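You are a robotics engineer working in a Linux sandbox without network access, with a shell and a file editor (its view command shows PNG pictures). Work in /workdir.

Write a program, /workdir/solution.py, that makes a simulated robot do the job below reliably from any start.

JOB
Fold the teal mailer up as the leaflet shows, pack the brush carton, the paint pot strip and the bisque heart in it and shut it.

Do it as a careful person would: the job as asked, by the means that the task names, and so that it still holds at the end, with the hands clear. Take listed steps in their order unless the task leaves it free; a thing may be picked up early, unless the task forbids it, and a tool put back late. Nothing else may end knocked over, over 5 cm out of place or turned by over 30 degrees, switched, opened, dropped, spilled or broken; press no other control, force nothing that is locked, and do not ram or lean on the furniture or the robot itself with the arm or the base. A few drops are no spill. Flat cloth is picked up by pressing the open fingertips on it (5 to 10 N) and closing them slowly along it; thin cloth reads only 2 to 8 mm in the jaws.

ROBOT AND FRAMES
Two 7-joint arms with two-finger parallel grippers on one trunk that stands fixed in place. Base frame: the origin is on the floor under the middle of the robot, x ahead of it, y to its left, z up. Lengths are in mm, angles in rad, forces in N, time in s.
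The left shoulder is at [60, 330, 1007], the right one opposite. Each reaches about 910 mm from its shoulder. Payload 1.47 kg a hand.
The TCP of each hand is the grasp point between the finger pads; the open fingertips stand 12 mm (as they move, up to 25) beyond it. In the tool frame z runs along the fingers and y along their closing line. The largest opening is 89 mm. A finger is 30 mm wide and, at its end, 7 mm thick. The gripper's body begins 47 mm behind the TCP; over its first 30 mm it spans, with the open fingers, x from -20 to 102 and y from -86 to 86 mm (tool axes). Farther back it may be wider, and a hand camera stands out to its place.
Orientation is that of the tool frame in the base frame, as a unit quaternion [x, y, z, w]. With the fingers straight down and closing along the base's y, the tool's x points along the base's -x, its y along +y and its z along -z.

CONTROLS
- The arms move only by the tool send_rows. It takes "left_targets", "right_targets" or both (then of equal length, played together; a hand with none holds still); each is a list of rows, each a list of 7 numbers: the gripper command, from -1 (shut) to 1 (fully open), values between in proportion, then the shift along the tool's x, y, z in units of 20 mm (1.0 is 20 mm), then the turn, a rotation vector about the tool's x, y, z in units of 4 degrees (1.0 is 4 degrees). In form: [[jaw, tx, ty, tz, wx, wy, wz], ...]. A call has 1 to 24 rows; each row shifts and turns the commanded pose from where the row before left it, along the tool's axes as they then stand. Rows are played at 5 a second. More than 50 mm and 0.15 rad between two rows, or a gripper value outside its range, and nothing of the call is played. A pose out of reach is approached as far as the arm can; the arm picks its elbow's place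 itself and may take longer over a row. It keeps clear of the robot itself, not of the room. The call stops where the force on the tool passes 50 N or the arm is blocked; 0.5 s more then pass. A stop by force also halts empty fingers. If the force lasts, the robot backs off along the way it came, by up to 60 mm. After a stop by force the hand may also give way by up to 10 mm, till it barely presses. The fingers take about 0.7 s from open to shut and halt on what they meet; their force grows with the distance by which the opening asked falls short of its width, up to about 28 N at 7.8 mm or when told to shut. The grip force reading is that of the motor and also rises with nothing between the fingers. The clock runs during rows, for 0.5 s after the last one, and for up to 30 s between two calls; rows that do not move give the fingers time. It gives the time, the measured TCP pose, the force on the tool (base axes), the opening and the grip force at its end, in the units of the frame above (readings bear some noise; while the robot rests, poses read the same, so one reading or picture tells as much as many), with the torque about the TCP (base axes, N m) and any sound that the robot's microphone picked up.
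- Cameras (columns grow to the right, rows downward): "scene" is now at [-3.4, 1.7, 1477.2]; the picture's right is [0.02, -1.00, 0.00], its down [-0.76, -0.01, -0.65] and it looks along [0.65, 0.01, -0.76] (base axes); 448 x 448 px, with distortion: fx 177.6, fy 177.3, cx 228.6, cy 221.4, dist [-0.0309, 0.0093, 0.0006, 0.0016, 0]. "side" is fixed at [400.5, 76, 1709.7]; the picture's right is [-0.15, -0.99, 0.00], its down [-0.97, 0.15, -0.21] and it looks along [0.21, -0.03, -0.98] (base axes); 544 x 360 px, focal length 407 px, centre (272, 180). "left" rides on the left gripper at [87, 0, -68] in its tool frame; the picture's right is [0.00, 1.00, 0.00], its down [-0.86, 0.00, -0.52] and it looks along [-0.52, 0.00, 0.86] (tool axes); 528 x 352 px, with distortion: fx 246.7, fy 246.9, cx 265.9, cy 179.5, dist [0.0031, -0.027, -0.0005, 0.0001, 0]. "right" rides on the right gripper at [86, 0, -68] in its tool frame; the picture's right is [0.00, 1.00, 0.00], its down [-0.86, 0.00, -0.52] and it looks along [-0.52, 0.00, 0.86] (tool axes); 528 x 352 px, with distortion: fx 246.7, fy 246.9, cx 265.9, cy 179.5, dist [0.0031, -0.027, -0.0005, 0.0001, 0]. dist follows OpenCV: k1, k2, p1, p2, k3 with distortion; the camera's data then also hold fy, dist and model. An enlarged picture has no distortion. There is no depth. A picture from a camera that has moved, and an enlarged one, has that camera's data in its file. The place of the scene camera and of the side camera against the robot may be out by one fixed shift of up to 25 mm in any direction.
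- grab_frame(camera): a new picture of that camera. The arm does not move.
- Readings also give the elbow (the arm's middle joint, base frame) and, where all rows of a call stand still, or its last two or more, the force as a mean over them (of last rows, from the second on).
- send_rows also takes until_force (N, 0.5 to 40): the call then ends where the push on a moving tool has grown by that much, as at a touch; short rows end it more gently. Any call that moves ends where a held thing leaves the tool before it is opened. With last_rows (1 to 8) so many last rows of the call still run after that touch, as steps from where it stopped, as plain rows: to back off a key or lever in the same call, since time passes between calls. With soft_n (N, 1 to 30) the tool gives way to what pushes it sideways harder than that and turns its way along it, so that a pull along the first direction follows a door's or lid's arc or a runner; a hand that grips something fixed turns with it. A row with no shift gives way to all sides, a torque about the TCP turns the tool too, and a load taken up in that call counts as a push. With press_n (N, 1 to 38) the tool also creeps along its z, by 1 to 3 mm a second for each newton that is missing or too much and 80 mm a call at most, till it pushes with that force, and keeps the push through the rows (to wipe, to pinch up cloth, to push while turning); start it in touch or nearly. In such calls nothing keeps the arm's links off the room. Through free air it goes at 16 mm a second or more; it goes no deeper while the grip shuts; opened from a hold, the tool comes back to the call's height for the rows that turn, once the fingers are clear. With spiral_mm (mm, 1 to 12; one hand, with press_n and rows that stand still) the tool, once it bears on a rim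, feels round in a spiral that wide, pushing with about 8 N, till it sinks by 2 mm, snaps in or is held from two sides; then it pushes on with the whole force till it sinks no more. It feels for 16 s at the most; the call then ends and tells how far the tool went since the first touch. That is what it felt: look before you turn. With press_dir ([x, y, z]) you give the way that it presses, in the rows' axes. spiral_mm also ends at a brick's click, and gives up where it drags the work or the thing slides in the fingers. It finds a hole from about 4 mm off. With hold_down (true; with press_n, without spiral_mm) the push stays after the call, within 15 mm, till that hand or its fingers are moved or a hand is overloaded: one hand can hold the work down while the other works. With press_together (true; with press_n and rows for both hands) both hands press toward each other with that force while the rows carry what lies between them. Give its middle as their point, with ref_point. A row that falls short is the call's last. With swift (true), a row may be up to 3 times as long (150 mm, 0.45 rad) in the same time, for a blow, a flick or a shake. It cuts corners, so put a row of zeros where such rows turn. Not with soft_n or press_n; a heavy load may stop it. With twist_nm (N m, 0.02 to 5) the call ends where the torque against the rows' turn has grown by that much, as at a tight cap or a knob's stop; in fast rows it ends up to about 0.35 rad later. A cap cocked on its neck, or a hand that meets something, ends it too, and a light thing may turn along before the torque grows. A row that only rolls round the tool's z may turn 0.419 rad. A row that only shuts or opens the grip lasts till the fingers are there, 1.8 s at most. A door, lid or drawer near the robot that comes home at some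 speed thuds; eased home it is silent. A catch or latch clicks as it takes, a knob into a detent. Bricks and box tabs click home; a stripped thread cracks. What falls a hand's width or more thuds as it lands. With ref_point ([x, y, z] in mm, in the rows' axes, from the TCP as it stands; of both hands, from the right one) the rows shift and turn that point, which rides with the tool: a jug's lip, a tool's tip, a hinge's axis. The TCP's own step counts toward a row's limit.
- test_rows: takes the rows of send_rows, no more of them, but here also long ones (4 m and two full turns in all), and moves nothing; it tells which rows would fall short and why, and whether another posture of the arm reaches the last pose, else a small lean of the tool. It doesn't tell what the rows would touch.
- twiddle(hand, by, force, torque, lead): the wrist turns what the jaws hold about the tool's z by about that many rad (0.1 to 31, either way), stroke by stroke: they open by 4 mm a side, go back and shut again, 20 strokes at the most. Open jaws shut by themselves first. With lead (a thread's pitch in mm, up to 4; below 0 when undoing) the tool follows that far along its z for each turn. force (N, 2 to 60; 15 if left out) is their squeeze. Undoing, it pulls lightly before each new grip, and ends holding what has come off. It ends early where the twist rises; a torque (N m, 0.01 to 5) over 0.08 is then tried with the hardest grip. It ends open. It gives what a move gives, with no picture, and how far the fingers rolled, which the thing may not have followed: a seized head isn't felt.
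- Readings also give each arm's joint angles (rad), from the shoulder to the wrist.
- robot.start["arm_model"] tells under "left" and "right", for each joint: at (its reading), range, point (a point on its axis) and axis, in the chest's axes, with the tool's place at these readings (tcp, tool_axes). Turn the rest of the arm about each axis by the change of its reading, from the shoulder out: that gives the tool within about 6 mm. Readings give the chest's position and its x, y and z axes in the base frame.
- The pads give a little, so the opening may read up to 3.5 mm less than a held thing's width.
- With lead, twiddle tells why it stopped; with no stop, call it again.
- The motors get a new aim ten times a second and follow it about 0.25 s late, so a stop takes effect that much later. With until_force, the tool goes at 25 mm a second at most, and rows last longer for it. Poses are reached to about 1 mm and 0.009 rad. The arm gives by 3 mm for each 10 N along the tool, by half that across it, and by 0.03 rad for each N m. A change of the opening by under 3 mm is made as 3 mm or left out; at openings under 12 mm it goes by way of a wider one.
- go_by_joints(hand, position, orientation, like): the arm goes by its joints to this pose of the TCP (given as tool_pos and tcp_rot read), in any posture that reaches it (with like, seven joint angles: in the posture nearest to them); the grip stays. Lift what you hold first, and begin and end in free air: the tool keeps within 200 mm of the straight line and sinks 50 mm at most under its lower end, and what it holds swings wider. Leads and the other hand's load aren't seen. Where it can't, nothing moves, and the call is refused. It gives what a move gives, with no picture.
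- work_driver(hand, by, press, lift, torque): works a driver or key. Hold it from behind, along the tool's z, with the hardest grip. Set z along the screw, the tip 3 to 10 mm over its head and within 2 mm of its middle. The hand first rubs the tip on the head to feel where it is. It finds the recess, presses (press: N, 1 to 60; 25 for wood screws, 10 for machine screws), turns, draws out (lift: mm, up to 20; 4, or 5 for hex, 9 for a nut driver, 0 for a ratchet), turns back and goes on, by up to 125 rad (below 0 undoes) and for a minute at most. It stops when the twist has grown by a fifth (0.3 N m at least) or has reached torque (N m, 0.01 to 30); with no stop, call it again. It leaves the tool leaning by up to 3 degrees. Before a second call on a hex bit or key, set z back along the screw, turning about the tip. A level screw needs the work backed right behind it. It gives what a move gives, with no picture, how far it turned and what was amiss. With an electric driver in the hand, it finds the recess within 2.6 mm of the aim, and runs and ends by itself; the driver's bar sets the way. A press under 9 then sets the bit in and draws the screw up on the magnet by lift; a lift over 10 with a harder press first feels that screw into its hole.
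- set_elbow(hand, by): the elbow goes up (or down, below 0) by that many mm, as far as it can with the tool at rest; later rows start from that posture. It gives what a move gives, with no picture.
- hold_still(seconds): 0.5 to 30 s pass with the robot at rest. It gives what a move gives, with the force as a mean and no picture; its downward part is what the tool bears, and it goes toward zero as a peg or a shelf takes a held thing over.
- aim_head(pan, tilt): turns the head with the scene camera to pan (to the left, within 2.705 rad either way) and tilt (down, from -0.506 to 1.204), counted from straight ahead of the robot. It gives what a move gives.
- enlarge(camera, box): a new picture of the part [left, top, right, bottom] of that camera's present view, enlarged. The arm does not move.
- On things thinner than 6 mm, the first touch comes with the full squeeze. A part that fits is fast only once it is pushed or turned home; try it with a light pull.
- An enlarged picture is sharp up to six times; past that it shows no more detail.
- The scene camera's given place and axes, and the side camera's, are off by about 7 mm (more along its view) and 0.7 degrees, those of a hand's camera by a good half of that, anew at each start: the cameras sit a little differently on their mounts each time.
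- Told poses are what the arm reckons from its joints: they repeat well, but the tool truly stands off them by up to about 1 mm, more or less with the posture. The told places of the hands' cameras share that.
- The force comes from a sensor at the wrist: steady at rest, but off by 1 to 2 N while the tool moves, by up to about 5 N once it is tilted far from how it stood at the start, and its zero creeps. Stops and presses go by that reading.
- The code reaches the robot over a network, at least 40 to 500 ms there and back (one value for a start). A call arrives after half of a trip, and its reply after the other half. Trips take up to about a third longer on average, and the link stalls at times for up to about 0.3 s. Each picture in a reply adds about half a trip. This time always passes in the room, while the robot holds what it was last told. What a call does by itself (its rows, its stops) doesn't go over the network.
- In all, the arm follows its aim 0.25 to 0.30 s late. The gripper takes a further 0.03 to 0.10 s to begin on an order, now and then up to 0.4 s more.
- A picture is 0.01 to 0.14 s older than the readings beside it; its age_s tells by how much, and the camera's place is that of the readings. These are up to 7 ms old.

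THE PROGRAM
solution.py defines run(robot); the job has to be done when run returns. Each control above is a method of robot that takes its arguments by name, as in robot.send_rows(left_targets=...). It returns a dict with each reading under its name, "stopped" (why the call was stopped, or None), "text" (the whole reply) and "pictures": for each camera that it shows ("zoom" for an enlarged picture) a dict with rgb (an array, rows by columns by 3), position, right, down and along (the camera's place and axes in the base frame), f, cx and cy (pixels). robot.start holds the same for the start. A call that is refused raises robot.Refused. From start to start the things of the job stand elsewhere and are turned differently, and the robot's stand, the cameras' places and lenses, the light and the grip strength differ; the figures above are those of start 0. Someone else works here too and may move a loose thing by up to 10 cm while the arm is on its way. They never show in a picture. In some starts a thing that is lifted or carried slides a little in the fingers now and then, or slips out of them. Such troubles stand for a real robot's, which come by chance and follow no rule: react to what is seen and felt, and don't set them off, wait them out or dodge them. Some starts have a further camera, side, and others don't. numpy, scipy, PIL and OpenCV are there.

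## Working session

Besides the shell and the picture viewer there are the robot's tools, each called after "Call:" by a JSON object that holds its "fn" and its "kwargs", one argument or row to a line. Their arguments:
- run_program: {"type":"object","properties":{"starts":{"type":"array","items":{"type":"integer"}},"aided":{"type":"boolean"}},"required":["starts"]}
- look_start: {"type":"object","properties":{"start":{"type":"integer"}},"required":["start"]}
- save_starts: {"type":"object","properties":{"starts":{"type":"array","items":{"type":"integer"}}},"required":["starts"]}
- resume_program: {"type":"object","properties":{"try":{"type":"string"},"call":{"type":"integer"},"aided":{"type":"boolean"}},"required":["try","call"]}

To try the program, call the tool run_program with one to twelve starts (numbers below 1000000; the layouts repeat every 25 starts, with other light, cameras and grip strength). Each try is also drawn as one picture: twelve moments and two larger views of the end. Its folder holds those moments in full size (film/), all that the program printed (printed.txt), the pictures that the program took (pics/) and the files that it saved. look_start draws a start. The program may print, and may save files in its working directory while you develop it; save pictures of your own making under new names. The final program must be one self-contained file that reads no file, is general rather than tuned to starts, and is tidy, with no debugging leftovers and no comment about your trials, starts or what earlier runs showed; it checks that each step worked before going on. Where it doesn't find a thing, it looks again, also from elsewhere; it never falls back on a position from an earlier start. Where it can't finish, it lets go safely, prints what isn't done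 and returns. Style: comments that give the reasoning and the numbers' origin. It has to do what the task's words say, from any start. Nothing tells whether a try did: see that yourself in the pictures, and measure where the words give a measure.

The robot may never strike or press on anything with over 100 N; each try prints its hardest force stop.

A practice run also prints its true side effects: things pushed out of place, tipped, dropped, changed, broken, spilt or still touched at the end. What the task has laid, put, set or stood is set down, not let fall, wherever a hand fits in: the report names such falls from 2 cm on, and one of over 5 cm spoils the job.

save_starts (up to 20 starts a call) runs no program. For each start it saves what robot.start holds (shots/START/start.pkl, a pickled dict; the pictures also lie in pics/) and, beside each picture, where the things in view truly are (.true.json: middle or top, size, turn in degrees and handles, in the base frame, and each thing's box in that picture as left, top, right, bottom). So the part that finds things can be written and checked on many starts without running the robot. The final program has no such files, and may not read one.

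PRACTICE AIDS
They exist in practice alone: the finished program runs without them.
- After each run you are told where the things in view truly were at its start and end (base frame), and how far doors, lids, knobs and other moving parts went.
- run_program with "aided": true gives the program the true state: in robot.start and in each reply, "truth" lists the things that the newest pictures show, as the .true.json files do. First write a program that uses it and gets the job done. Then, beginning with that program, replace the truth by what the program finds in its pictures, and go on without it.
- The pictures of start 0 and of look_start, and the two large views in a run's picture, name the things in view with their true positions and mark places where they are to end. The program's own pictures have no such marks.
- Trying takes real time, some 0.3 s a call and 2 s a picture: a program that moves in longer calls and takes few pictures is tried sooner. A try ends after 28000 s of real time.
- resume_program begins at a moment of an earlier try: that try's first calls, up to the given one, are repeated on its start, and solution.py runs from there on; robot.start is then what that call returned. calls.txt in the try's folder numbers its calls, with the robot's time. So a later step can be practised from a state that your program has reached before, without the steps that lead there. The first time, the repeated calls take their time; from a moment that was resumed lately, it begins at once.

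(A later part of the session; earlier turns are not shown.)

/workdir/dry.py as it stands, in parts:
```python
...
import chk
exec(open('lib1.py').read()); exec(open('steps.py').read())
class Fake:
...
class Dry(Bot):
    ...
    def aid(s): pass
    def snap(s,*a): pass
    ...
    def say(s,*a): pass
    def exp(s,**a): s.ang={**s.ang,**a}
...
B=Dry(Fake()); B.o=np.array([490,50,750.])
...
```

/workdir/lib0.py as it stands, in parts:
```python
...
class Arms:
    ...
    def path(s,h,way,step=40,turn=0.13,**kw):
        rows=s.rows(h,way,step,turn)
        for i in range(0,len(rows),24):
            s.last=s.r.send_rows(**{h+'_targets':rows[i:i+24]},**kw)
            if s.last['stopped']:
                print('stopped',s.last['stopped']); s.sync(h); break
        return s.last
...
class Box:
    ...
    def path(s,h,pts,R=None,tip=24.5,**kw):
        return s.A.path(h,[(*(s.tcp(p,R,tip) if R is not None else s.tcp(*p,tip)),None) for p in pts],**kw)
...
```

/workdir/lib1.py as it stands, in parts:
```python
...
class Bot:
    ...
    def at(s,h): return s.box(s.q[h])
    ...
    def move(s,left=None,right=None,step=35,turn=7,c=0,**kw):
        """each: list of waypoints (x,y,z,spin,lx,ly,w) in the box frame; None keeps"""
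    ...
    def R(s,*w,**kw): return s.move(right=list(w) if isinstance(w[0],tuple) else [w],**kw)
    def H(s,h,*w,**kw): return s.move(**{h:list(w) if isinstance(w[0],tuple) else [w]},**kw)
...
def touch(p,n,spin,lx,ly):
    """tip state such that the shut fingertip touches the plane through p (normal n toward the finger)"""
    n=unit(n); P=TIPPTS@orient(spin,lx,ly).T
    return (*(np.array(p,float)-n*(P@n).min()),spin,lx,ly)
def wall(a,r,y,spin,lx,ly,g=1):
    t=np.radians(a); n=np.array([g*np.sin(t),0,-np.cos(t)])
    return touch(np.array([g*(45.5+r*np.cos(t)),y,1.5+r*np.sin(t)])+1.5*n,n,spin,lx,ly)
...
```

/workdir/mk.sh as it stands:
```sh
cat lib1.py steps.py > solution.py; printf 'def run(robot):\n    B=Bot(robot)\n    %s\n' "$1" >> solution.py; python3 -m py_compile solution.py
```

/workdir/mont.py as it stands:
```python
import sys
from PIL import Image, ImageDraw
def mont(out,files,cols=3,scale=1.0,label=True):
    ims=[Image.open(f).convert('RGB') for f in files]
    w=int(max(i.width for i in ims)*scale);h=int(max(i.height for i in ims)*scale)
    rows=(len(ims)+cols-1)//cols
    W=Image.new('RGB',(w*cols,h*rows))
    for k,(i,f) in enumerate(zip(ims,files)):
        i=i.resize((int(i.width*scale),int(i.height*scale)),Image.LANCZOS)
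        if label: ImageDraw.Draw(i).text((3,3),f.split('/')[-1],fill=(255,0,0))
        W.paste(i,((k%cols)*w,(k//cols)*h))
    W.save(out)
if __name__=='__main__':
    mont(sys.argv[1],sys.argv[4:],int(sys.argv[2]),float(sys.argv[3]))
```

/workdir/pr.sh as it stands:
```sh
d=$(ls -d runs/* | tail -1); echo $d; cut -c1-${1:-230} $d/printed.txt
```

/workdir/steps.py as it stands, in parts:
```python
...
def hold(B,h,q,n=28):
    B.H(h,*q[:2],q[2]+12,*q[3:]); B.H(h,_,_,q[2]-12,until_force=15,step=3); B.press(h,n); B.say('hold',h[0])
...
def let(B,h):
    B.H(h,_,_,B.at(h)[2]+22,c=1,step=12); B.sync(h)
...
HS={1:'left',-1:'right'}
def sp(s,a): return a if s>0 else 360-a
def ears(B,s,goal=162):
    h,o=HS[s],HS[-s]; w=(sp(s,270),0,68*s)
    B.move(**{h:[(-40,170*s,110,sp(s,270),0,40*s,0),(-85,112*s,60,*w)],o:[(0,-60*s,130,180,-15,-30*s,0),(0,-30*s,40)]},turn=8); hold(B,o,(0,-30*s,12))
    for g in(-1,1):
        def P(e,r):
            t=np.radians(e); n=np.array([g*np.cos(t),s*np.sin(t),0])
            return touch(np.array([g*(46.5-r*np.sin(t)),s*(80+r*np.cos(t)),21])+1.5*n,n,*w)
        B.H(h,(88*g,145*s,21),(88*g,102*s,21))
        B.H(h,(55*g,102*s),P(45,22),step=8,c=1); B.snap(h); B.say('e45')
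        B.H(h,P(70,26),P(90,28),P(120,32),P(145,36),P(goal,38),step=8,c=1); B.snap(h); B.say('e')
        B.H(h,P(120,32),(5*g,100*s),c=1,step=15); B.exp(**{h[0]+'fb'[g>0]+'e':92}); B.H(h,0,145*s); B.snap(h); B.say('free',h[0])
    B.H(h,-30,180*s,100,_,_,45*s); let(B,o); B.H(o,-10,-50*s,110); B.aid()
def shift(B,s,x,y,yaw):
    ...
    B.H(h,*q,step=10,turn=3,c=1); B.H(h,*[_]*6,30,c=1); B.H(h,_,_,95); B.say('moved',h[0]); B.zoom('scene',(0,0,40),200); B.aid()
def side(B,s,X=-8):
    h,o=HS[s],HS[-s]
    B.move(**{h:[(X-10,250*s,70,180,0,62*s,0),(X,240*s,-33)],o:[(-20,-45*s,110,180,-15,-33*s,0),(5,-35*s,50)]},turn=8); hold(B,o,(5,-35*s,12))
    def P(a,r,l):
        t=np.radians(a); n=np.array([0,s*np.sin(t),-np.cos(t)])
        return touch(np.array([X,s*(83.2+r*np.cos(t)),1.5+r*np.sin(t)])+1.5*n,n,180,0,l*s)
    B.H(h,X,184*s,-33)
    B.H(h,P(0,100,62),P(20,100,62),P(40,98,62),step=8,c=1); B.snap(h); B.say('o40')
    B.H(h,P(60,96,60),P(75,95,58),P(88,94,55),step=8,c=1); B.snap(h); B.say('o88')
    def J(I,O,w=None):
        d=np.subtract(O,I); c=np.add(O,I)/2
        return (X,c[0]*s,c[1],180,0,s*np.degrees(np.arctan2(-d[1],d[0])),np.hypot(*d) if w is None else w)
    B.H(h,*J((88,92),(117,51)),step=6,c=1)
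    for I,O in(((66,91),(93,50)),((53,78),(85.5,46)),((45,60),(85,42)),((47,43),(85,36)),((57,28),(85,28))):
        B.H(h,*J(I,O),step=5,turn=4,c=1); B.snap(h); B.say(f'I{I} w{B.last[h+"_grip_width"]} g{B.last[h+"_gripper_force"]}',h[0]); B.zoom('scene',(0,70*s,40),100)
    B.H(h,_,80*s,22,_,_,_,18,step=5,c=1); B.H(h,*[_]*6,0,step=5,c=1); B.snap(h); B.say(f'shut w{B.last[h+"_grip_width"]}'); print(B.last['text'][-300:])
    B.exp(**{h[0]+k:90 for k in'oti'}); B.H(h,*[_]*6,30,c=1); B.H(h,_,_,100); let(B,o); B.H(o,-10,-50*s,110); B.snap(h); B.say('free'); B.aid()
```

Call:
{"fn": "resume_program", "kwargs": {
  "try": "runs/027_start12",
  "call": 156,
  "aided": true
}}

```text
start 12: the program ran to its end; ended at 241 s after 10 calls; force stops 0; side effects: kit box is still touched; picture: runs/028_start12/film.png
truly, at the start (base frame, mm): teal mailer middle [577.0, 56.0, 751.0], turned -93.0 degrees; brush carton middle [738.0, -177.0, 758.0], turned 134.0 degrees; teal mailer inside top [581.0, 56.0, 753.0], turned -93.0 degrees; paint pot strip middle [717.0, 236.0, 758.0], turned -71.0 degrees; bisque heart middle [645.0, -281.0, 758.0], turned 4.0 degrees; teal mailer left front ear middle [511.0, 159.0, 751.0], turned to -0.0 degrees (shut 90.0, open 0.0); teal mailer front wall middle [504.0, 60.0, 751.0], turned to 0.0 degrees (shut 90.0, open 0.0); teal mailer right front ear middle [499.0, -39.0, 751.0], turned to -0.0 degrees (shut 90.0, open 0.0); teal mailer right inner wall middle [568.0, -119.0, 751.0], turned to -0.0 degrees (shut 90.0, open 0.0); teal mailer left outer wall middle [584.0, 168.0, 751.0], turned to -0.0 degrees (shut 90.0, open 0.0); teal mailer left wall top middle [585.0, 200.0, 751.0], turned to -0.0 degrees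 (shut 90.0, open 0.0); teal mailer right wall top middle [569.0, -88.0, 751.0], turned to -0.0 degrees (shut 90.0, open 0.0); teal mailer left inner wall middle [587.0, 231.0, 751.0], turned to -0.0 degrees (shut 90.0, open 0.0); teal mailer right outer wall middle [571.0, -56.0, 751.0], turned to -0.0 degrees (shut 90.0, open 0.0); drying fan plug middle [515.0, -422.0, 865.0], turned 0.0 degrees; teal mailer left back ear middle [655.0, 151.0, 751.0], turned to 0.0 degrees (shut 90.0, open 0.0)
truly, at the end (base frame, mm): teal mailer middle [482.0, 63.0, 751.0], turned -65.0 degrees; brush carton middle [738.0, -177.0, 758.0], turned 134.0 degrees; teal mailer inside top [486.0, 64.0, 753.0], turned -65.0 degrees; paint pot strip middle [717.0, 236.0, 758.0], turned -71.0 degrees; bisque heart middle [645.0, -281.0, 758.0], turned 4.0 degrees; teal mailer left wall top middle [449.0, 135.0, 809.0], turned to 82.8 degrees (shut 90.0, open 0.0); teal mailer front wall middle [440.0, 43.0, 780.0], turned to 88.4 degrees (shut 90.0, open 0.0); teal mailer right outer wall middle [530.0, -39.0, 752.0], turned to 0.6 degrees (shut 90.0, open 0.0); teal mailer right front ear middle [481.0, -48.0, 778.0], turned to -4.2 degrees (shut 90.0, open 0.0); teal mailer back wall middle [531.0, 85.0, 779.0], turned to 73.7 degrees (shut 90.0, open 0.0); teal mailer left lid wing middle [511.0, 177.0, 848.0], turned to 13.1 degrees (shut 90.0, open 0.0); teal mailer right back ear middle [578.0, -1.0, 775.0], turned to -21.0 degrees (shut 90.0, open 0.0); teal mailer left inner wall middle [450.0, 132.0, 782.0], turned to 96.5 degrees (shut 90.0, open 0.0); teal mailer left outer wall middle [447.0, 138.0, 780.0], turned to 89.5 degrees (shut 90.0, open 0.0); teal mailer left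 front ear middle [424.0, 124.0, 779.0], turned to 89.3 degrees (shut 90.0, open 0.0); teal mailer right wall top middle [543.0, -68.0, 752.0], turned to -0.1 degrees (shut 90.0, open 0.0)
truly, parts that move: teal mailer left front ear turns from 90 (shut) to 0 (open) degrees: -0 at the start, -0 to 92.3 on the way, 89.3 at the end; teal mailer front wall turns from 90 (shut) to 0 (open) degrees: 0 at the start, 0 to 88.4 on the way, 88.4 at the end; teal mailer right front ear turns from 90 (shut) to 0 (open) degrees: -0 at the start, -4.3 to -0 on the way, -4.2 at the end; teal mailer right inner wall turns from 90 (shut) to 0 (open) degrees: -0 at the start, -0 to -0 on the way, -0 at the end; teal mailer left outer wall turns from 90 (shut) to 0 (open) degrees: -0 at the start, -0 to 90.5 on the way, 89.5 at the end; teal mailer left wall top turns from 90 (shut) to 0 (open) degrees: -0 at the start, -0 to 86.3 on the way, 82.8 at the end; teal mailer right wall top turns from 90 (shut) to 0 (open) degrees: -0 at the start, -0.1 to -0 on the way, -0.1 at the end; teal mailer left inner wall turns from 90 (shut) to 0 (open) degrees: -0 at the start, -0 to 109.4 on the way, 96.5 at the end
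dict_keys(['stopped', 'text', 'time', 'left_tool_pos', 'left_tcp_rot', 'left_force', 'left_wrist_torque', 'left_grip_width', 'left_gripper_force', 'left_joint angles', 'left_elbow', 'right_tool_pos', 'right_tcp_rot', 'right_force', 'right_still pressing with', 'right_wrist_torque', 'right_grip_width', 'right_gripper_force', 'right_joint angles', 'right_elbow', 'chest position', 'chest axes', 'head pan, tilt', 'taken', 'truth', 'pictures', 'arm_model'])
press4 l(-0.1 79.1 60.6) F(0.8 0.2 1.0) M[482, 63, 751] 25 t0 F=85 B=74 lfe=89 rfe=-4 rbe=-21 lo=90 ro=1 lt=82 li=98 lw=13 heard: click
['heard: click', "stopped in row 10 (left hand): the force on the tool changed by as much as was asked; the commanded pose now lies on the row's line, as far along as the tool got"]
press5 l(0.1 79.2 60.6) F(0.5 0.4 1.1) M[482, 63, 751] 25 t0 F=88 B=74 lfe=89 rfe=-4 rbe=-21 lo=90 ro=1 lt=82 li=97 lw=13
["stopped in row 3 (left hand): the force on the tool changed by as much as was asked; the commanded pose now lies on the row's line, as far along as the tool got"]
press8 l(0.3 79.2 60.5) F(0.7 0.3 1.1) M[482, 63, 751] 25 t0 F=88 B=74 lfe=89 rfe=-4 rbe=-21 lo=90 ro=1 lt=83 li=96 lw=13
["stopped in row 4 (left hand): the force on the tool changed by as much as was asked; the commanded pose now lies on the row's line, as far along as the tool got"]
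free l(-0.3 79.6 89.2) F(0.6 -0.1 0.3) M[482, 63, 751] 25 t0 F=88 B=74 lfe=89 rfe=-4 rbe=-21 lo=90 ro=1 lt=83 li=96 lw=13
[]
```

```bash
cd /workdir
python3 - <<'E'
s=open('steps.py').read()
a=s.index("def side(B"); s=s[:a]+'''def floor(B,s):
    q=(0,18*s,12,sp(s,450),-12,26*s); return [(-15,45*s,120,*q[3:],0),(*q[:2],50)],q
def side(B,s,X=-8):
    h,o=HS[s],HS[-s]; way,q=floor(B,-s)
    B.move(**{h:[(X-10,250*s,70,180,0,62*s,0),(X,240*s,-33)],o:way},turn=8); hold(B,o,q)
    def P(a,r,l):
        t=np.radians(a); n=np.array([0,s*np.sin(t),-np.cos(t)])
        return touch(np.array([X,s*(83.2+r*np.cos(t)),1.5+r*np.sin(t)])+1.5*n,n,180,0,l*s)
    B.H(h,X,184*s,-33)
    B.H(h,P(0,100,62),P(20,100,62),P(40,98,62),P(60,96,60),P(75,95,58),P(88,94,55),step=8,c=1); B.snap(h); B.say('o88')
    def J(I,O,w=None):
        d=np.subtract(O,I); c=np.add(O,I)/2
        return (X,c[0]*s,c[1],180,0,s*np.degrees(np.arctan2(-d[1],d[0])),np.hypot(*d) if w is None else w)
    for I,O in(((88,92),(117,51)),((66,91),(93,50)),((53,78),(85.5,46)),((45,60),(85,42)),((47,43),(85,36)),((54,28),(85,28)),((56,15),(85.5,15)),((67,15),(85,15))):
        for k in range(3):
            if not B.H(h,*J(I,O),step=5,turn=4,c=1)['stopped']: break
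    B.H(h,_,80*s,_,_,_,_,0,step=30,c=1); B.snap(h); B.say(f'shut w{B.last[h+"_grip_width"]}',h[0])
    B.exp(**{h[0]+k:90 for k in'oti'}); B.H(h,*[_]*6,24,c=1); B.H(h,_,_,78); B.H(h,0,79*s,68,_,_,_,0)
    for n in(6,10): B.H(h,_,_,45,until_force=n,step=2,c=1); B.snap(h); B.say('press',h[0])
    B.H(h,-10,_,110); let(B,o); B.H(o,-15,-45*s,120); B.snap(h); B.say('free'); B.aid()
'''
s=s.replace("o:[(0,-60*s,130,180,-15,-30*s,0),(0,-30*s,40)]},turn=8); hold(B,o,(0,-30*s,12))","o:way},turn=8); hold(B,o,q)").replace("w=(sp(s,270),0,68*s)","w=(sp(s,270),0,68*s); way,q=floor(B,-s)").replace("B.H(o,-10,-50*s,110); B.aid()","B.H(o,-15,-45*s,120); B.aid()")
open('steps.py','w').write(s)
E
python3 dry.py 'B.o=np.array([480,60,750.]);B.yaw=25;B.move(left=(0,80,90,180,0,0,0),right=(5,-35,8,180,-15,-33,0),c=1);B.exp(B=76,F=88,lw=13,lbe=90,lfe=90,lo=90,lt=90,li=90,rbe=-21,LID=-5);let(B,"right");B.R(-20,-130,130);shift(B,1,480,80,-25);ears(B,-1);side(B,-1)'
```

```text
ears:68 r:pad-ro=4 r:pad-rt=4 r:pad-ri=4 @ [-4, -111, 21, 90, 0, -68, 0]
ears:65 r:pad-ri=4 r:back-rbe=3 @ [88, -113, 21, 90, 0, -68, 0]
ears:68 r:pad-ro=4 r:pad-rt=4 r:pad-ri=4 @ [4, -111, 21, 90, 0, -68, 0]
side:94 r:pad-ro=3 r:pad-rt=1 r:pad-ri=3 @ [-2, -79, 61, 180, 0, 0, 0]
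```

```bash
cd /workdir; bash mk.sh 'B.o=np.array([482,63,750.]); B.yaw=25; let(B,"right"); B.R(-20,-130,130); shift(B,1,482,85,-28); ears(B,-1); side(B,-1)'; tail -1 runs/028_start12/calls.txt
```

```text
166 240.7 s grab_frame
```

Call:
{"fn": "resume_program", "kwargs": {
  "try": "runs/028_start12",
  "call": 166,
  "aided": true
}}

```text
start 12: the program ran to its end; ended at 343 s after 62 calls; force stops 0; side effects: none; picture: runs/029_start12/film.png
truly, at the start (base frame, mm): teal mailer middle [577.0, 56.0, 751.0], turned -93.0 degrees; brush carton middle [738.0, -177.0, 758.0], turned 134.0 degrees; teal mailer inside top [581.0, 56.0, 753.0], turned -93.0 degrees; paint pot strip middle [717.0, 236.0, 758.0], turned -71.0 degrees; bisque heart middle [645.0, -281.0, 758.0], turned 4.0 degrees; teal mailer left front ear middle [511.0, 159.0, 751.0], turned to -0.0 degrees (shut 90.0, open 0.0); teal mailer front wall middle [504.0, 60.0, 751.0], turned to 0.0 degrees (shut 90.0, open 0.0); teal mailer right front ear middle [499.0, -39.0, 751.0], turned to -0.0 degrees (shut 90.0, open 0.0); teal mailer right inner wall middle [568.0, -119.0, 751.0], turned to -0.0 degrees (shut 90.0, open 0.0); teal mailer left outer wall middle [584.0, 168.0, 751.0], turned to -0.0 degrees (shut 90.0, open 0.0); teal mailer left wall top middle [585.0, 200.0, 751.0], turned to -0.0 degrees (shut 90.0, open 0.0); teal mailer right wall top middle [569.0, -88.0, 751.0], turned to -0.0 degrees (shut 90.0, open 0.0); teal mailer left inner wall middle [587.0, 231.0, 751.0], turned to -0.0 degrees (shut 90.0, open 0.0); teal mailer right outer wall middle [571.0, -56.0, 751.0], turned to -0.0 degrees (shut 90.0, open 0.0); drying fan plug middle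 [515.0, -422.0, 865.0], turned 0.0 degrees; teal mailer left back ear middle [655.0, 151.0, 751.0], turned to 0.0 degrees (shut 90.0, open 0.0)
truly, at the end (base frame, mm): teal mailer middle [488.0, 87.0, 751.0], turned -115.0 degrees; brush carton middle [738.0, -177.0, 758.0], turned 134.0 degrees; teal mailer inside top [491.0, 86.0, 753.0], turned -115.0 degrees; paint pot strip middle [717.0, 236.0, 758.0], turned -71.0 degrees; bisque heart middle [645.0, -281.0, 758.0], turned 4.0 degrees; teal mailer left wall top middle [521.0, 160.0, 809.0], turned to 82.6 degrees (shut 90.0, open 0.0); teal mailer right lid wing middle [520.0, -29.0, 847.0], turned to 0.1 degrees (shut 90.0, open 0.0); teal mailer right front ear middle [431.0, 24.0, 778.0], turned to 86.2 degrees (shut 90.0, open 0.0); teal mailer left lid wing middle [593.0, 140.0, 848.0], turned to 13.2 degrees (shut 90.0, open 0.0); teal mailer right back ear middle [484.0, -8.0, 782.0], turned to 65.9 degrees (shut 90.0, open 0.0); teal mailer left inner wall middle [520.0, 157.0, 782.0], turned to 96.6 degrees (shut 90.0, open 0.0); teal mailer left front ear middle [498.0, 171.0, 778.0], turned to 89.4 degrees (shut 90.0, open 0.0); teal mailer left outer wall middle [523.0, 163.0, 780.0], turned to 89.5 degrees (shut 90.0, open 0.0); teal mailer lid middle [558.0, 55.0, 847.0], turned to -6.6 degrees (shut 90.0, open 0.0); teal mailer left back ear middle [552.0, 146.0, 783.0], turned to 89.2 degrees (shut 90.0, open 0.0); teal mailer front wall middle [447.0, 106.0, 780.0], turned to 91.3 degrees (shut 90.0, open 0.0)
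truly, parts that move: teal mailer left front ear turns from 90 (shut) to 0 (open) degrees: -0 at the start, -0 to 89.4 on the way, 89.4 at the end; teal mailer front wall turns from 90 (shut) to 0 (open) degrees: 0 at the start, 0 to 91.4 on the way, 91.3 at the end; teal mailer right front ear turns from 90 (shut) to 0 (open) degrees: -0 at the start, -4.3 to 172 on the way, 86.2 at the end; teal mailer right inner wall turns from 90 (shut) to 0 (open) degrees: -0 at the start, -0.8 to -0 on the way, -0.8 at the end; teal mailer left outer wall turns from 90 (shut) to 0 (open) degrees: -0 at the start, -0 to 89.7 on the way, 89.5 at the end; teal mailer left wall top turns from 90 (shut) to 0 (open) degrees: -0 at the start, -0 to 82.8 on the way, 82.6 at the end; teal mailer right wall top turns from 90 (shut) to 0 (open) degrees: -0 at the start, -0.1 to 28.7 on the way, 28.7 at the end; teal mailer left inner wall turns from 90 (shut) to 0 (open) degrees: -0 at the start, -0 to 107.5 on the way, 96.6 at the end
SHORT right 16.5 [-0.559, 0.997, 1.072, 2.128, -0.689, 0.323, -2.751] [305.1, -428.1, 1145.2] []
grip l(-46.1 38.1 18.0) F(0.1 -0.2 3.6) M[482, 62, 752] 25 t0 F=90 B=74 LID=-6 lfe=89 rfe=-4 lo=90 lt=83 li=96 lw=13
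moved l(-45.5 37.8 94.8) F(0.3 0.1 0.2) M[481, 84, 751] -28 t0 F=90 B=74 LID=-6 T=-1 lfe=89 rbe=-21 lo=90 lt=83 li=96 lw=13
STOP stopped in row 22 (right hand): the arm was blocked (arm near the robot's body); the commanded pose is now the measured one
hold l(0.4 18.0 15.8) F(-5.5 -0.2 22.9) M[481, 84, 751] -28 t0 F=91 B=74 LID=-6 lfe=89 rfe=-4 lo=90 lt=83 li=96 lw=13
e45 l(1.7 18.4 15.8) F(-5.0 -0.5 27.1) r(-38.8 -104.0 21.6) F(-1.0 -1.3 1.0) M[483, 83, 751] -27 t0 F=91 B=74 lfe=89 rfe=29 lbe=89 lo=90 ro=0 lt=83 li=96
e l(2.9 18.3 15.8) F(-2.6 -0.2 27.0) r(-19.8 -49.3 21.3) F(3.0 -1.8 0.5) M[486, 84, 752] -26 t0 F=91 B=74 lfe=89 rfe=172 lbe=89 rbe=-21 lo=90 ro=0 lt=83 li=96
free r(0.5 -145.5 21.2) F(0.4 -0.3 -0.3) M[486, 84, 751] -26 t0 F=91 B=74 lfe=89 rfe=89 lbe=89 lo=90 ro=0 lt=83 li=96
e45 l(2.7 21.1 16.0) F(-3.4 3.0 27.4) r(38.9 -103.3 20.9) F(1.6 -0.4 -0.1) M[488, 86, 751] -25 t0 F=91 B=74 lfe=89 lbe=89 rbe=54 lo=90 ro=0 lt=83 li=96
e l(2.9 20.9 16.0) F(-2.7 2.9 27.1) r(21.4 -48.5 21.2) F(0.0 -0.4 -0.1) M[488, 86, 751] -25 t0 F=91 B=74 lfe=89 rfe=89 lbe=89 rbe=130 lo=90 ro=0 lt=83 li=96
free r(-0.4 -145.5 21.0) F(0.4 0.0 0.2) M[488, 86, 751] -25 t0 F=91 B=74 lfe=89 rfe=68 lbe=89 lo=90 ro=0 lt=83 li=97
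SHORT left 12.7 [-0.84, 0.677, 1.131, 2.325, -0.253, 0.438, 1.477] [230.1, 447.9, 1221.0] []
hold l(0.2 18.6 16.1) F(-7.2 1.6 23.4) M[486, 88, 751] -25 t0 F=91 B=74 LID=-6 lfe=89 rfe=68 lbe=89 lo=90 lt=83 li=97 lw=13
o88 l(1.6 18.7 15.9) F(-6.8 1.5 29.0) r(-7.3 -92.7 94.5) F(0.6 -0.3 -0.1) M[487, 87, 751] -25 t0 F=91 B=74 LID=-6 lfe=89 rfe=68 lbe=89 rbe=66 lo=90 lt=83 li=97
shut w3.2 r(-7.9 -80.4 14.6) F(1.3 0.7 0.2) M[488, 87, 752] -25 t0 F=91 B=74 lfe=89 rfe=90 rbe=66 lo=90 lt=83 rt=29 li=97 ri=-1
press r(1.2 -78.3 48.9) F(1.0 0.6 0.6) M[489, 87, 751] -25 t0 F=91 B=74 lfe=89 rfe=88 rbe=66 lo=90 lt=83 rt=29 li=97
press r(1.0 -77.2 48.9) F(1.3 -0.0 6.0) M[489, 87, 751] -25 t0 F=91 B=74 lfe=89 rfe=90 rbe=66 lo=90 lt=83 rt=29 li=97
SHORT left 12.4 [-0.829, 0.646, 1.114, 2.339, -0.216, 0.398, 1.494] [226.1, 442.0, 1227.0] []
free l(-14.5 44.8 120.8) F(0.5 0.1 0.4) r(-11.2 -78.5 109.6) F(0.4 0.5 -0.3) M[488, 87, 751] -25 t0 F=91 LID=-7 lfe=89 rfe=86 lbe=89 rbe=66 lo=90 lt=83 li=97 lw=13
```

View /workdir/runs/029_start12/film.png

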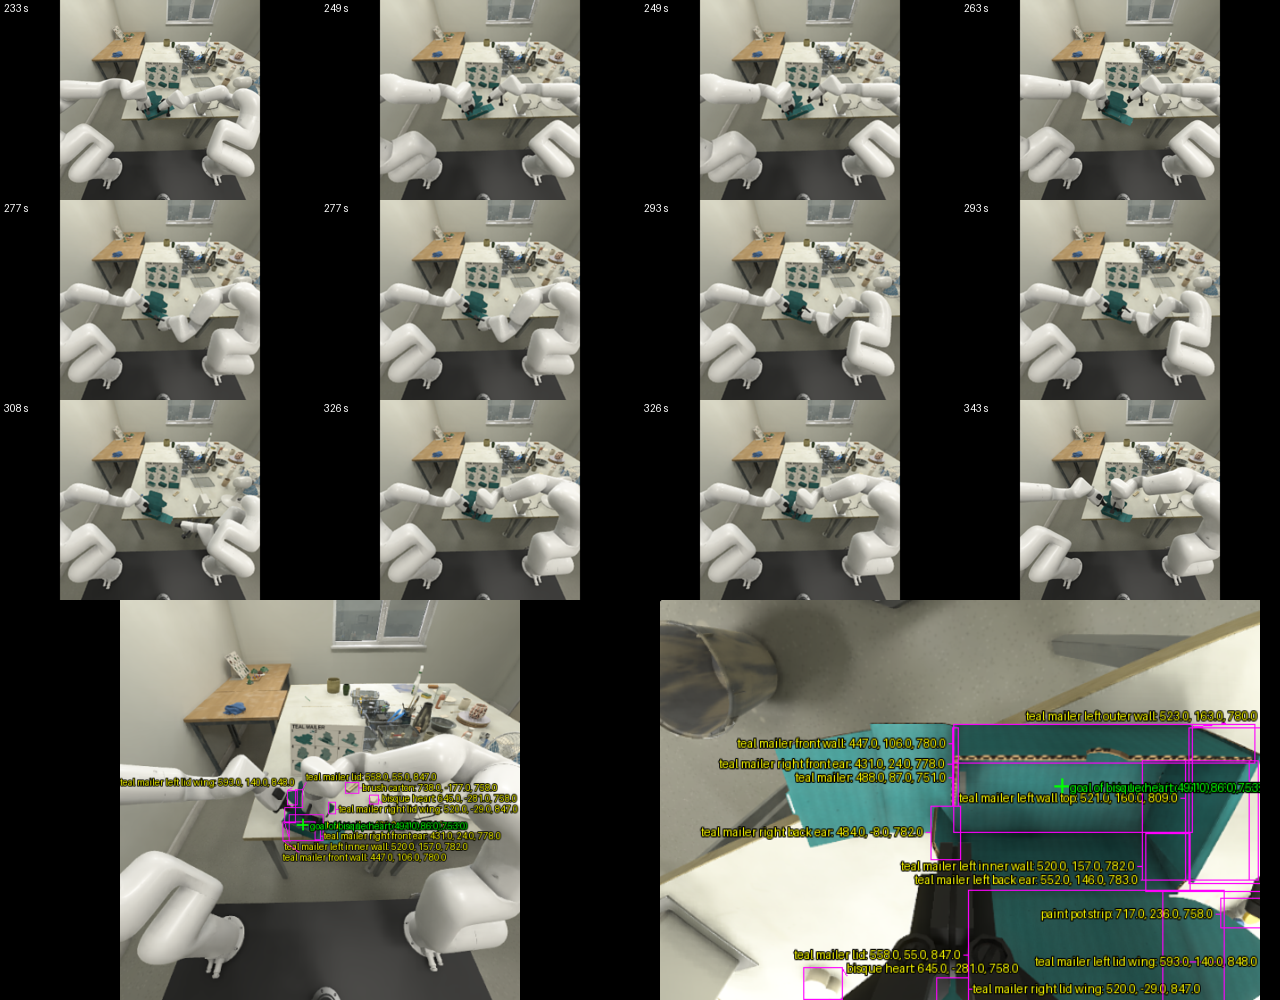

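```bash
cd /workdir/runs/029_start12; ls pics/*.png | tr '\n' ' '; cd pics; python3 /workdir/mont.py /workdir/v/m.png 3 0.8 $(ls *_right.png | tail -9)
```

```text
pics/203_left.png pics/214_scene.png pics/215_zoom.png pics/223_right.png pics/225_right.png pics/228_right.png pics/231_right.png pics/234_right.png pics/237_right.png pics/248_right.png pics/259_right.png pics/264_right.png pics/266_right.png pics/270_right.png 
```

View /workdir/v/m.png

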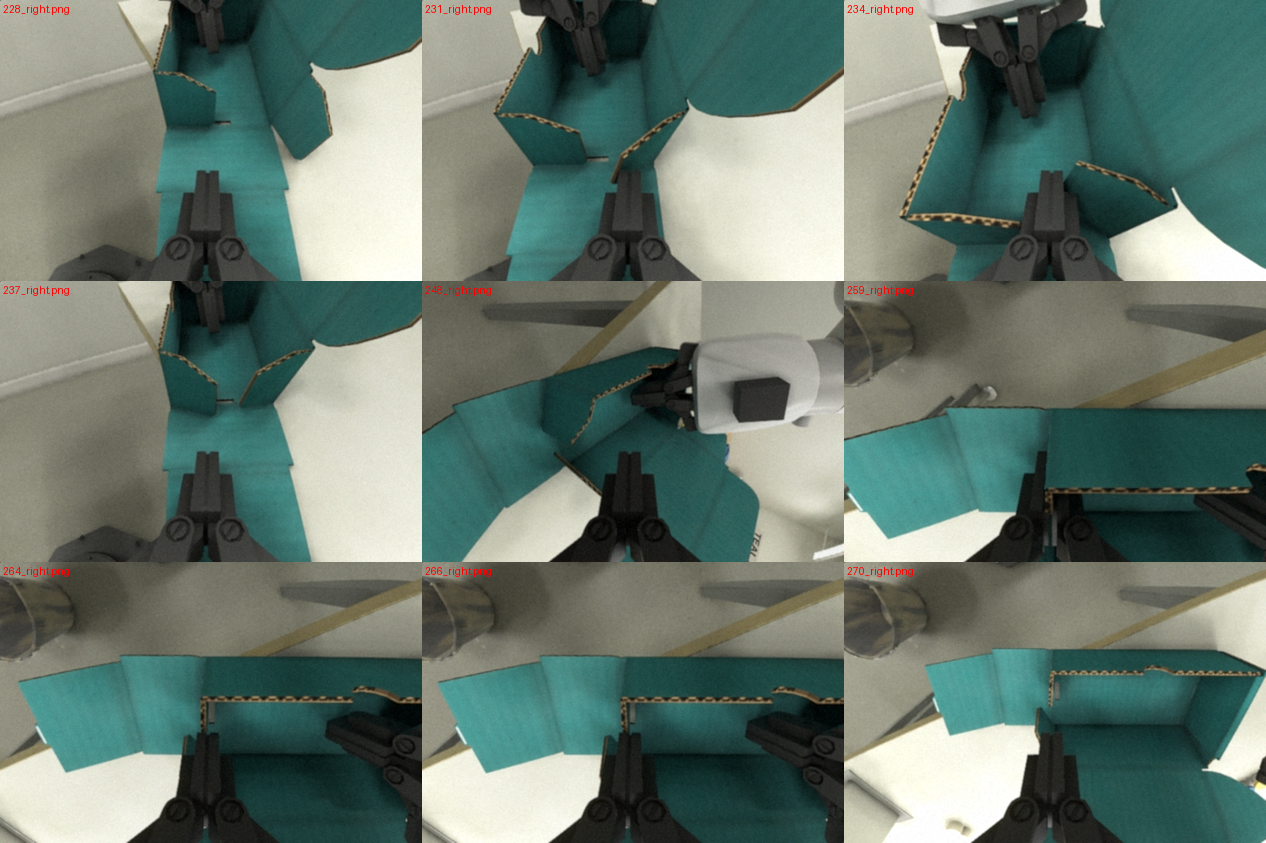

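```bash
cd /workdir
python3 - <<'E'
s=open('steps.py').read()
a=s.index("def ears(B"); b=s.index("    def P(a,r,l):")
new='''def grab(B,s):
    h=HS[s]; w=(sp(s,450),0,27*s)
    B.H(h,-49,55*s,115,*w,36,turn=8); B.H(h,-47,28*s,17); B.H(h,*[_]*6,0,step=10,c=1); B.snap(h); B.say(f'grab w{B.last[h+"_grip_width"]}',h[0])
def carry(B,s,x,y,yaw):
    h=HS[s]; q=B.at(h); q[0]=-45.5; B.o=np.array([x,y,750.]); B.yaw=yaw
    B.H(h,*q,step=12,turn=4,c=1); B.snap(h); B.say('carried',h[0])
def drop(B,s):
    h=HS[s]; B.H(h,*[_]*6,30,c=1); B.H(h,_,60*s,115); B.H(h,-45,170*s,130,sp(s,340),0,30*s,0,turn=8)
def ear(B,s,g,over):
    h=HS[s]; w=(sp(s,270),0,68*s)
    def P(e,r,d=0):
        t=np.radians(e); n=np.array([g*np.cos(t),s*np.sin(t),0])
        return touch(np.array([g*(46.5+d-r*np.sin(t)),s*(80+r*np.cos(t)),21])+1.5*n,n,*w)
    B.H(h,(88*g,150*s,21),((92 if g>0 else 80)*g,102*s,21))
    way=[P(45,22),P(70,26),P(90,28),P(120,32),P(145,36,over/2),P(170,36,over)]
    B.H(h,(55*g,102*s),*way[:1],step=8,c=1); B.snap(h); B.say('e45')
    B.H(h,*way[1:],step=8,c=1); B.snap(h); B.say('e')
    B.H(h,*way[-2:0:-1],c=1,step=15); B.exp(**{h[0]+'fb'[g>0]+'e':90}); B.H(h,_,150*s); B.snap(h); B.say('free',h[0])
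def ears(B,s,x,y,yb,yf):
    h=HS[s]; carry(B,-s,x,y,yb)
    B.H(h,(-20,170*s,110,sp(s,270),0,40*s,0),(0,160*s,40,_,_,68*s),turn=8)
    ear(B,s,1,4); carry(B,-s,x,y,yf); ear(B,s,-1,0)
    B.H(h,-30,190*s,100,_,_,45*s)
def side(B,s,X=-8):
    h=HS[s]
    B.H(h,(X-10,250*s,70,180,0,62*s,0),(X,240*s,-33),turn=8)
'''
s=s[:a]+new+s[b:]
s=s.replace("B.H(h,-10,_,110); let(B,o); B.H(o,-15,-45*s,120); B.snap(h); B.say('free'); B.aid()","B.H(h,-10,_,110); B.snap(h); B.say('free')")
s+='''def walls(B,x,y):
    grab(B,-1); ears(B,1,x,y,5,5); drop(B,-1); B.snap('right'); B.aid()
    grab(B,1); ears(B,-1,x,y,-28,-10); carry(B,1,x,y,-25); side(B,-1); B.R(-30,-170,130,_,0,-25); drop(B,1); B.snap('left'); B.aid()
    grab(B,-1); carry(B,-1,x,y,25); side(B,1)
'''
open('steps.py','w').write(s)
E
python3 dry.py 'B.o=np.array([500,54,750.]);B.move(left=(0,130,100,180,-5,35,0),right=(-100,-40,90,0,-30,-10,0),c=1);B.exp(B=78,F=86,lw=13,lbe=-21,rbe=-21,LID=-5);B.L(-20,190,120);walls(B,482,85)'
```

```text
ear:75 l:pad-lo=4 l:pad-lt=4 l:pad-li=4 @ [25, 111, 21, 270, 0, 68, 0]
ear:71 l:pad-li=4 @ [11, 150, 21, 270, 0, 68, 0]
ear:75 l:pad-lo=4 l:pad-lt=4 l:pad-li=4 @ [-25, 111, 21, 270, 0, 68, 0]
ear:75 r:pad-ro=4 r:pad-rt=4 r:pad-ri=4 @ [25, -111, 21, 90, 0, -68, 0]
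ear:71 r:pad-ri=4 @ [-39, -150, 21, 72, -21, -65, 0]
ear:75 r:pad-ro=4 r:pad-rt=4 r:pad-ri=4 @ [-25, -111, 21, 90, 0, -68, 0]
side:98 r:pad-ro=3 r:pad-rt=1 r:pad-ri=3 @ [-2, -79, 61, 180, 0, 0, 0]
side:98 l:pad-lo=3 l:pad-lt=1 l:pad-li=3 @ [-3, 79, 61, 180, 0, 0, 0]
```

```bash
cd /workdir; bash mk.sh 'B.aid(); B.L(-20,190,120); walls(B,482,85)'
```

```text
(no output)
```

Call:
{"fn": "resume_program", "kwargs": {
  "try": "runs/024_start12",
  "call": 70,
  "aided": true
}}

```text
start 12: the program ran to its end; ended at 308 s after 118 calls; force stops 0; side effects: kit box front is still touched; picture: runs/030_start12/film.png
truly, at the start (base frame, mm): teal mailer middle [577.0, 56.0, 751.0], turned -93.0 degrees; brush carton middle [738.0, -177.0, 758.0], turned 134.0 degrees; teal mailer inside top [581.0, 56.0, 753.0], turned -93.0 degrees; paint pot strip middle [717.0, 236.0, 758.0], turned -71.0 degrees; bisque heart middle [645.0, -281.0, 758.0], turned 4.0 degrees; teal mailer left front ear middle [511.0, 159.0, 751.0], turned to -0.0 degrees (shut 90.0, open 0.0); teal mailer front wall middle [504.0, 60.0, 751.0], turned to 0.0 degrees (shut 90.0, open 0.0); teal mailer right front ear middle [499.0, -39.0, 751.0], turned to -0.0 degrees (shut 90.0, open 0.0); teal mailer right inner wall middle [568.0, -119.0, 751.0], turned to -0.0 degrees (shut 90.0, open 0.0); teal mailer left outer wall middle [584.0, 168.0, 751.0], turned to -0.0 degrees (shut 90.0, open 0.0); teal mailer left wall top middle [585.0, 200.0, 751.0], turned to -0.0 degrees (shut 90.0, open 0.0); teal mailer right wall top middle [569.0, -88.0, 751.0], turned to -0.0 degrees (shut 90.0, open 0.0); teal mailer left inner wall middle [587.0, 231.0, 751.0],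 turned to -0.0 degrees (shut 90.0, open 0.0); teal mailer right outer wall middle [571.0, -56.0, 751.0], turned to -0.0 degrees (shut 90.0, open 0.0); drying fan plug middle [515.0, -422.0, 865.0], turned 0.0 degrees; teal mailer left back ear middle [655.0, 151.0, 751.0], turned to 0.0 degrees (shut 90.0, open 0.0)
truly, at the end (base frame, mm): teal mailer middle [481.0, 85.0, 752.0], turned -65.0 degrees; brush carton middle [738.0, -177.0, 758.0], turned 134.0 degrees; teal mailer inside top [485.0, 87.0, 753.0], turned -65.0 degrees; paint pot strip middle [717.0, 236.0, 758.0], turned -71.0 degrees; bisque heart middle [645.0, -281.0, 758.0], turned 4.0 degrees; teal mailer front wall middle [440.0, 66.0, 780.0], turned to 90.1 degrees (shut 90.0, open 0.0); teal mailer right front ear middle [491.0, 2.0, 778.0], turned to 89.4 degrees (shut 90.0, open 0.0); teal mailer right inner wall middle [513.0, 16.0, 781.0], turned to 93.4 degrees (shut 90.0, open 0.0); teal mailer right outer wall middle [516.0, 10.0, 780.0], turned to 89.5 degrees (shut 90.0, open 0.0); teal mailer right wall top middle [515.0, 13.0, 809.0], turned to 85.8 degrees (shut 90.0, open 0.0); teal mailer left wall top middle [447.0, 158.0, 809.0], turned to 89.6 degrees (shut 90.0, open 0.0); teal mailer right back ear middle [548.0, 28.0, 783.0], turned to 89.2 degrees (shut 90.0, open 0.0); teal mailer left lid wing middle [515.0, 202.0, 846.0], turned to 13.1 degrees (shut 90.0, open 0.0); teal mailer left inner wall middle [449.0, 155.0, 781.0], turned to 89.6 degrees (shut 90.0, open 0.0); teal mailer left outer wall middle [446.0, 161.0, 780.0], turned to 89.5 degrees (shut 90.0, open 0.0); teal mailer left front ear middle [424.0, 147.0, 778.0], turned to 89.3 degrees (shut 90.0, open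 0.0)
truly, parts that move: teal mailer left front ear turns from 90 (shut) to 0 (open) degrees: -0 at the start, -4.3 to 162.3 on the way, 89.3 at the end; teal mailer front wall turns from 90 (shut) to 0 (open) degrees: 0 at the start, 0 to 92.2 on the way, 90.1 at the end; teal mailer right front ear turns from 90 (shut) to 0 (open) degrees: -0 at the start, -4.3 to 165.2 on the way, 89.4 at the end; teal mailer right inner wall turns from 90 (shut) to 0 (open) degrees: -0 at the start, -0 to 109.3 on the way, 93.4 at the end; teal mailer left outer wall turns from 90 (shut) to 0 (open) degrees: -0 at the start, -0 to 90.4 on the way, 89.5 at the end; teal mailer left wall top turns from 90 (shut) to 0 (open) degrees: -0 at the start, -0 to 96.6 on the way, 89.6 at the end; teal mailer right wall top turns from 90 (shut) to 0 (open) degrees: -0 at the start, -0.1 to 90 on the way, 85.8 at the end; teal mailer left inner wall turns from 90 (shut) to 0 (open) degrees: -0 at the start, -0 to 108.6 on the way, 89.6 at the end
0.5 -1.3 0.2) M[483, 85, 752] -28 t0 F=90 B=74 LID=-6 lfe=83 rfe=-4 lbe=51 rbe=160 rt=1
free r(25.8 -150.2 21.0) F(0.3 -0.1 0.1) M[482, 85, 752] -28 t0 F=90 B=73 lfe=83 rfe=-4 lbe=51 rbe=81 rt=1
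carried l(-45.0 27.7 17.2) F(0.4 0.2 0.4) M[482, 85, 752] -10 t0 F=90 B=74 lfe=83 rfe=-4 lbe=51 rbe=81 lt=1 rt=1
e45 l(-44.7 27.8 17.2) F(2.5 -0.3 2.2) r(-38.3 -104.1 21.3) F(-0.6 -0.5 -0.4) M[483, 86, 751] -9 t0 F=90 B=74 lfe=83 rfe=32 lbe=51 rbe=81 lt=1 rt=1
e l(-46.1 27.6 17.3) F(-0.6 0.4 3.6) r(-24.3 -47.8 21.2) F(1.4 -0.8 -0.7) M[481, 85, 752] -10 t0 F=90 B=74 lfe=83 rfe=165 lbe=51 rbe=81 lt=1 rt=1
free r(-25.2 -150.9 20.5) F(0.4 -0.0 0.1) M[482, 86, 752] -10 t0 F=90 B=74 lfe=83 rfe=87 lbe=51 rbe=81 lt=1 rt=1
carried l(-45.3 27.3 17.3) F(0.3 0.3 0.3) M[482, 85, 752] -25 t0 F=90 B=75 LID=-6 lfe=83 rfe=87 lbe=51 lt=1 rt=1
o88 l(-44.8 28.0 17.1) F(0.3 0.4 3.1) r(-6.9 -93.4 94.5) F(-0.2 -0.8 -0.1) M[483, 85, 752] -25 t0 F=90 B=75 lfe=83 rfe=89 lbe=51 rbe=86 ro=82 rt=6 ri=5
shut w9.2 r(-8.5 -79.3 15.3) F(-0.1 0.0 2.3) M[482, 86, 752] -25 t0 F=90 B=73 lfe=83 rfe=89 lbe=51 rbe=90 ro=90 rt=71 ri=109
press r(-0.6 -77.6 60.6) F(-0.0 0.3 0.4) M[482, 85, 752] -25 t0 F=90 B=73 lfe=83 rfe=89 lbe=51 rbe=89 ro=90 rt=83 ri=96 heard: click
press r(-0.3 -77.5 60.3) F(-0.0 0.5 1.1) M[482, 85, 752] -25 t0 F=90 B=73 lfe=83 rfe=90 lbe=51 rbe=90 ro=90 rt=86 ri=93
free l(-45.3 27.6 17.3) F(0.6 0.2 0.1) r(-9.2 -78.0 109.3) F(-0.3 0.4 0.3) M[482, 85, 752] -25 t0 F=90 B=73 lfe=83 rfe=89 lbe=51 rbe=89 ro=90 rt=86 ri=93
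grab w2.8 r(-47.1 -28.2 17.5) F(0.1 -0.3 2.1) M[480, 86, 752] -25 t0 F=90 B=73 LID=-6 lfe=83 rfe=89 rbe=89 ro=90 rt=86 ri=93
carried r(-46.2 -28.6 17.5) F(-0.5 0.3 5.1) M[481, 84, 752] 25 t0 F=90 B=73 LID=-6 lfe=83 rfe=89 rbe=89 ro=90 rt=86 ri=93 lw=13
o88 l(-7.7 92.2 95.4) F(0.4 0.7 0.1) r(-45.5 -29.6 17.4) F(1.0 -0.5 3.0) M[482, 84, 752] 25 t0 F=90 lfe=89 rfe=89 rbe=89 lo=82 ro=90 lt=7 rt=86 li=6 ri=93 lw=13
shut w9.2 l(-7.7 80.9 15.3) F(0.7 1.1 3.5) M[481, 85, 752] 25 t0 F=90 lfe=89 rfe=89 lbe=89 rbe=89 lo=90 ro=90 lt=72 rt=86 li=109 ri=93
press l(-1.0 77.9 60.5) F(0.4 0.1 1.2) M[481, 85, 752] 25 t0 F=90 lfe=89 rfe=89 lbe=89 lo=90 ro=90 lt=83 rt=86 li=96 ri=93 lw=13 heard: click
press l(-0.5 77.6 59.9) F(-0.3 -0.1 1.8) M[481, 85, 752] 25 t0 F=90 lfe=89 rfe=89 lbe=89 lo=90 ro=90 lt=90 rt=86 li=90 ri=93 lw=13
free l(-10.8 78.1 109.6) F(0.8 0.2 0.2) r(-45.5 -28.0 17.3) F(0.7 -0.1 0.0) M[481, 85, 752] 25 t0 F=90 lfe=89 rfe=89 rbe=89 lo=90 ro=90 lt=90 rt=86 li=90 ri=93 lw=13
```

```bash
cd /workdir; bash pr.sh 170 | head -17; tail -1 runs/030_start12/calls.txt; cd runs/030_start12/pics; python3 /workdir/mont.py /workdir/v/m.png 3 0.8 $(ls *_left.png | head -3) $(ls *_left.png | tail -3)
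```

```text
runs/030_start12
grab w2.8 r(-47.3 -27.2 16.9) F(0.8 0.1 1.3) M[499, 53, 752] 3 t0 F=90 B=78 LID=-7 lfe=-4 rfe=-4 rbe=-21 lw=13
carried r(-45.8 -26.8 17.1) F(0.0 -0.8 3.5) M[481, 85, 752] 5 t0 F=90 B=78 LID=-7 lfe=-4 rfe=-4 rbe=-21 lw=13
e45 l(38.4 102.6 20.9) F(1.9 0.3 0.0) r(-46.5 -27.0 16.9) F(-0.8 -0.1 3.5) M[480, 85, 752] 6 t1 F=91 B=96 lfe=-4 rfe=-4 lbe=28 rbe=-21 lw=13
SHORT left 15.7 [-1.276, 1.314, 1.145, 2.311, 0.03, 0.428, -1.892] [190.0, 593.0, 1061.1] []
e l(37.1 61.0 19.1) F(4.8 19.6 0.8) r(-41.9 -41.3 16.7) F(-3.2 -17.1 7.4) M[489, 66, 752] -1 t1 F=92 B=94 lfe=-4 rfe=-4 lbe=96 rbe=-21 lo=1 ro=1 lt=1 lw=13
free l(25.3 149.7 21.8) F(0.5 0.1 0.0) M[481, 83, 752] 5 t0 F=90 B=87 lfe=-4 rfe=-4 lbe=51 rbe=-21 lo=1 ro=1 lt=1 lw=13
carried r(-45.5 -27.8 17.2) F(0.2 -1.3 1.6) M[481, 84, 752] 5 t0 F=90 B=87 lfe=-4 rfe=-4 lbe=51 rbe=-21 lo=1 ro=1 lt=1 lw=13
e45 l(-38.2 102.5 21.5) F(-1.4 0.2 0.1) r(-44.7 -27.7 17.4) F(2.3 0.7 2.6) M[483, 83, 752] 4 t0 F=90 B=87 lfe=33 rfe=-4 lbe=51 rbe=-21 lo=1 ro=1 lt=1
e l(-25.0 47.6 21.5) F(1.1 1.6 0.1) r(-46.2 -28.4 17.0) F(0.5 -1.1 3.4) M[481, 83, 752] 5 t0 F=90 B=86 lfe=162 rfe=-4 lbe=59 rbe=-21 lo=1 ro=1 lt=1 lw=13
free l(-25.4 150.1 21.1) F(0.7 -0.1 0.0) M[481, 83, 752] 5 t0 F=90 B=86 lfe=83 rfe=-4 lbe=51 rbe=-21 lo=1 ro=1 lt=1
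grab w2.8 l(-46.2 26.8 17.2) F(0.4 -0.0 1.2) M[480, 83, 751] 5 t0 F=90 B=85 LID=-6 lfe=83 rfe=-4 lbe=51 lo=0 lt=1 lw=13
carried l(-45.2 27.7 17.3) F(0.1 -0.0 2.8) M[482, 85, 751] -28 t0 F=90 B=83 LID=-6 lfe=83 rfe=-4 lbe=51 rbe=-21 lo=0 lt=1 lw=13
e45 l(-45.9 27.6 17.3) F(-1.4 0.1 0.9) r(40.3 -102.7 21.3) F(2.2 -0.5 -0.3) M[481, 85, 752] -29 t0 F=91 B=94 lfe=83 rfe=-4 lbe=51 rbe=31 ro=1
e l(-44.7 28.0 17.6) F(1.3 1.4 0.4) r(30.2 -47.3 21.9) F(-0.5 -1.3 0.2) M[483, 85, 752] -28 t0 F=90 B=74 LID=-6 lfe=83 rfe=-4 lbe=51 rbe=160 rt=1
free r(25.8 -150.2 21.0) F(0.3 -0.1 0.1) M[482, 85, 752] -28 t0 F=90 B=73 lfe=83 rfe=-4 lbe=51 rbe=81 rt=1
carried l(-45.0 27.7 17.2) F(0.4 0.2 0.4) M[482, 85, 752] -10 t0 F=90 B=74 lfe=83 rfe=-4 lbe=51 rbe=81 lt=1 rt=1
188 308.4 s grab_frame
```

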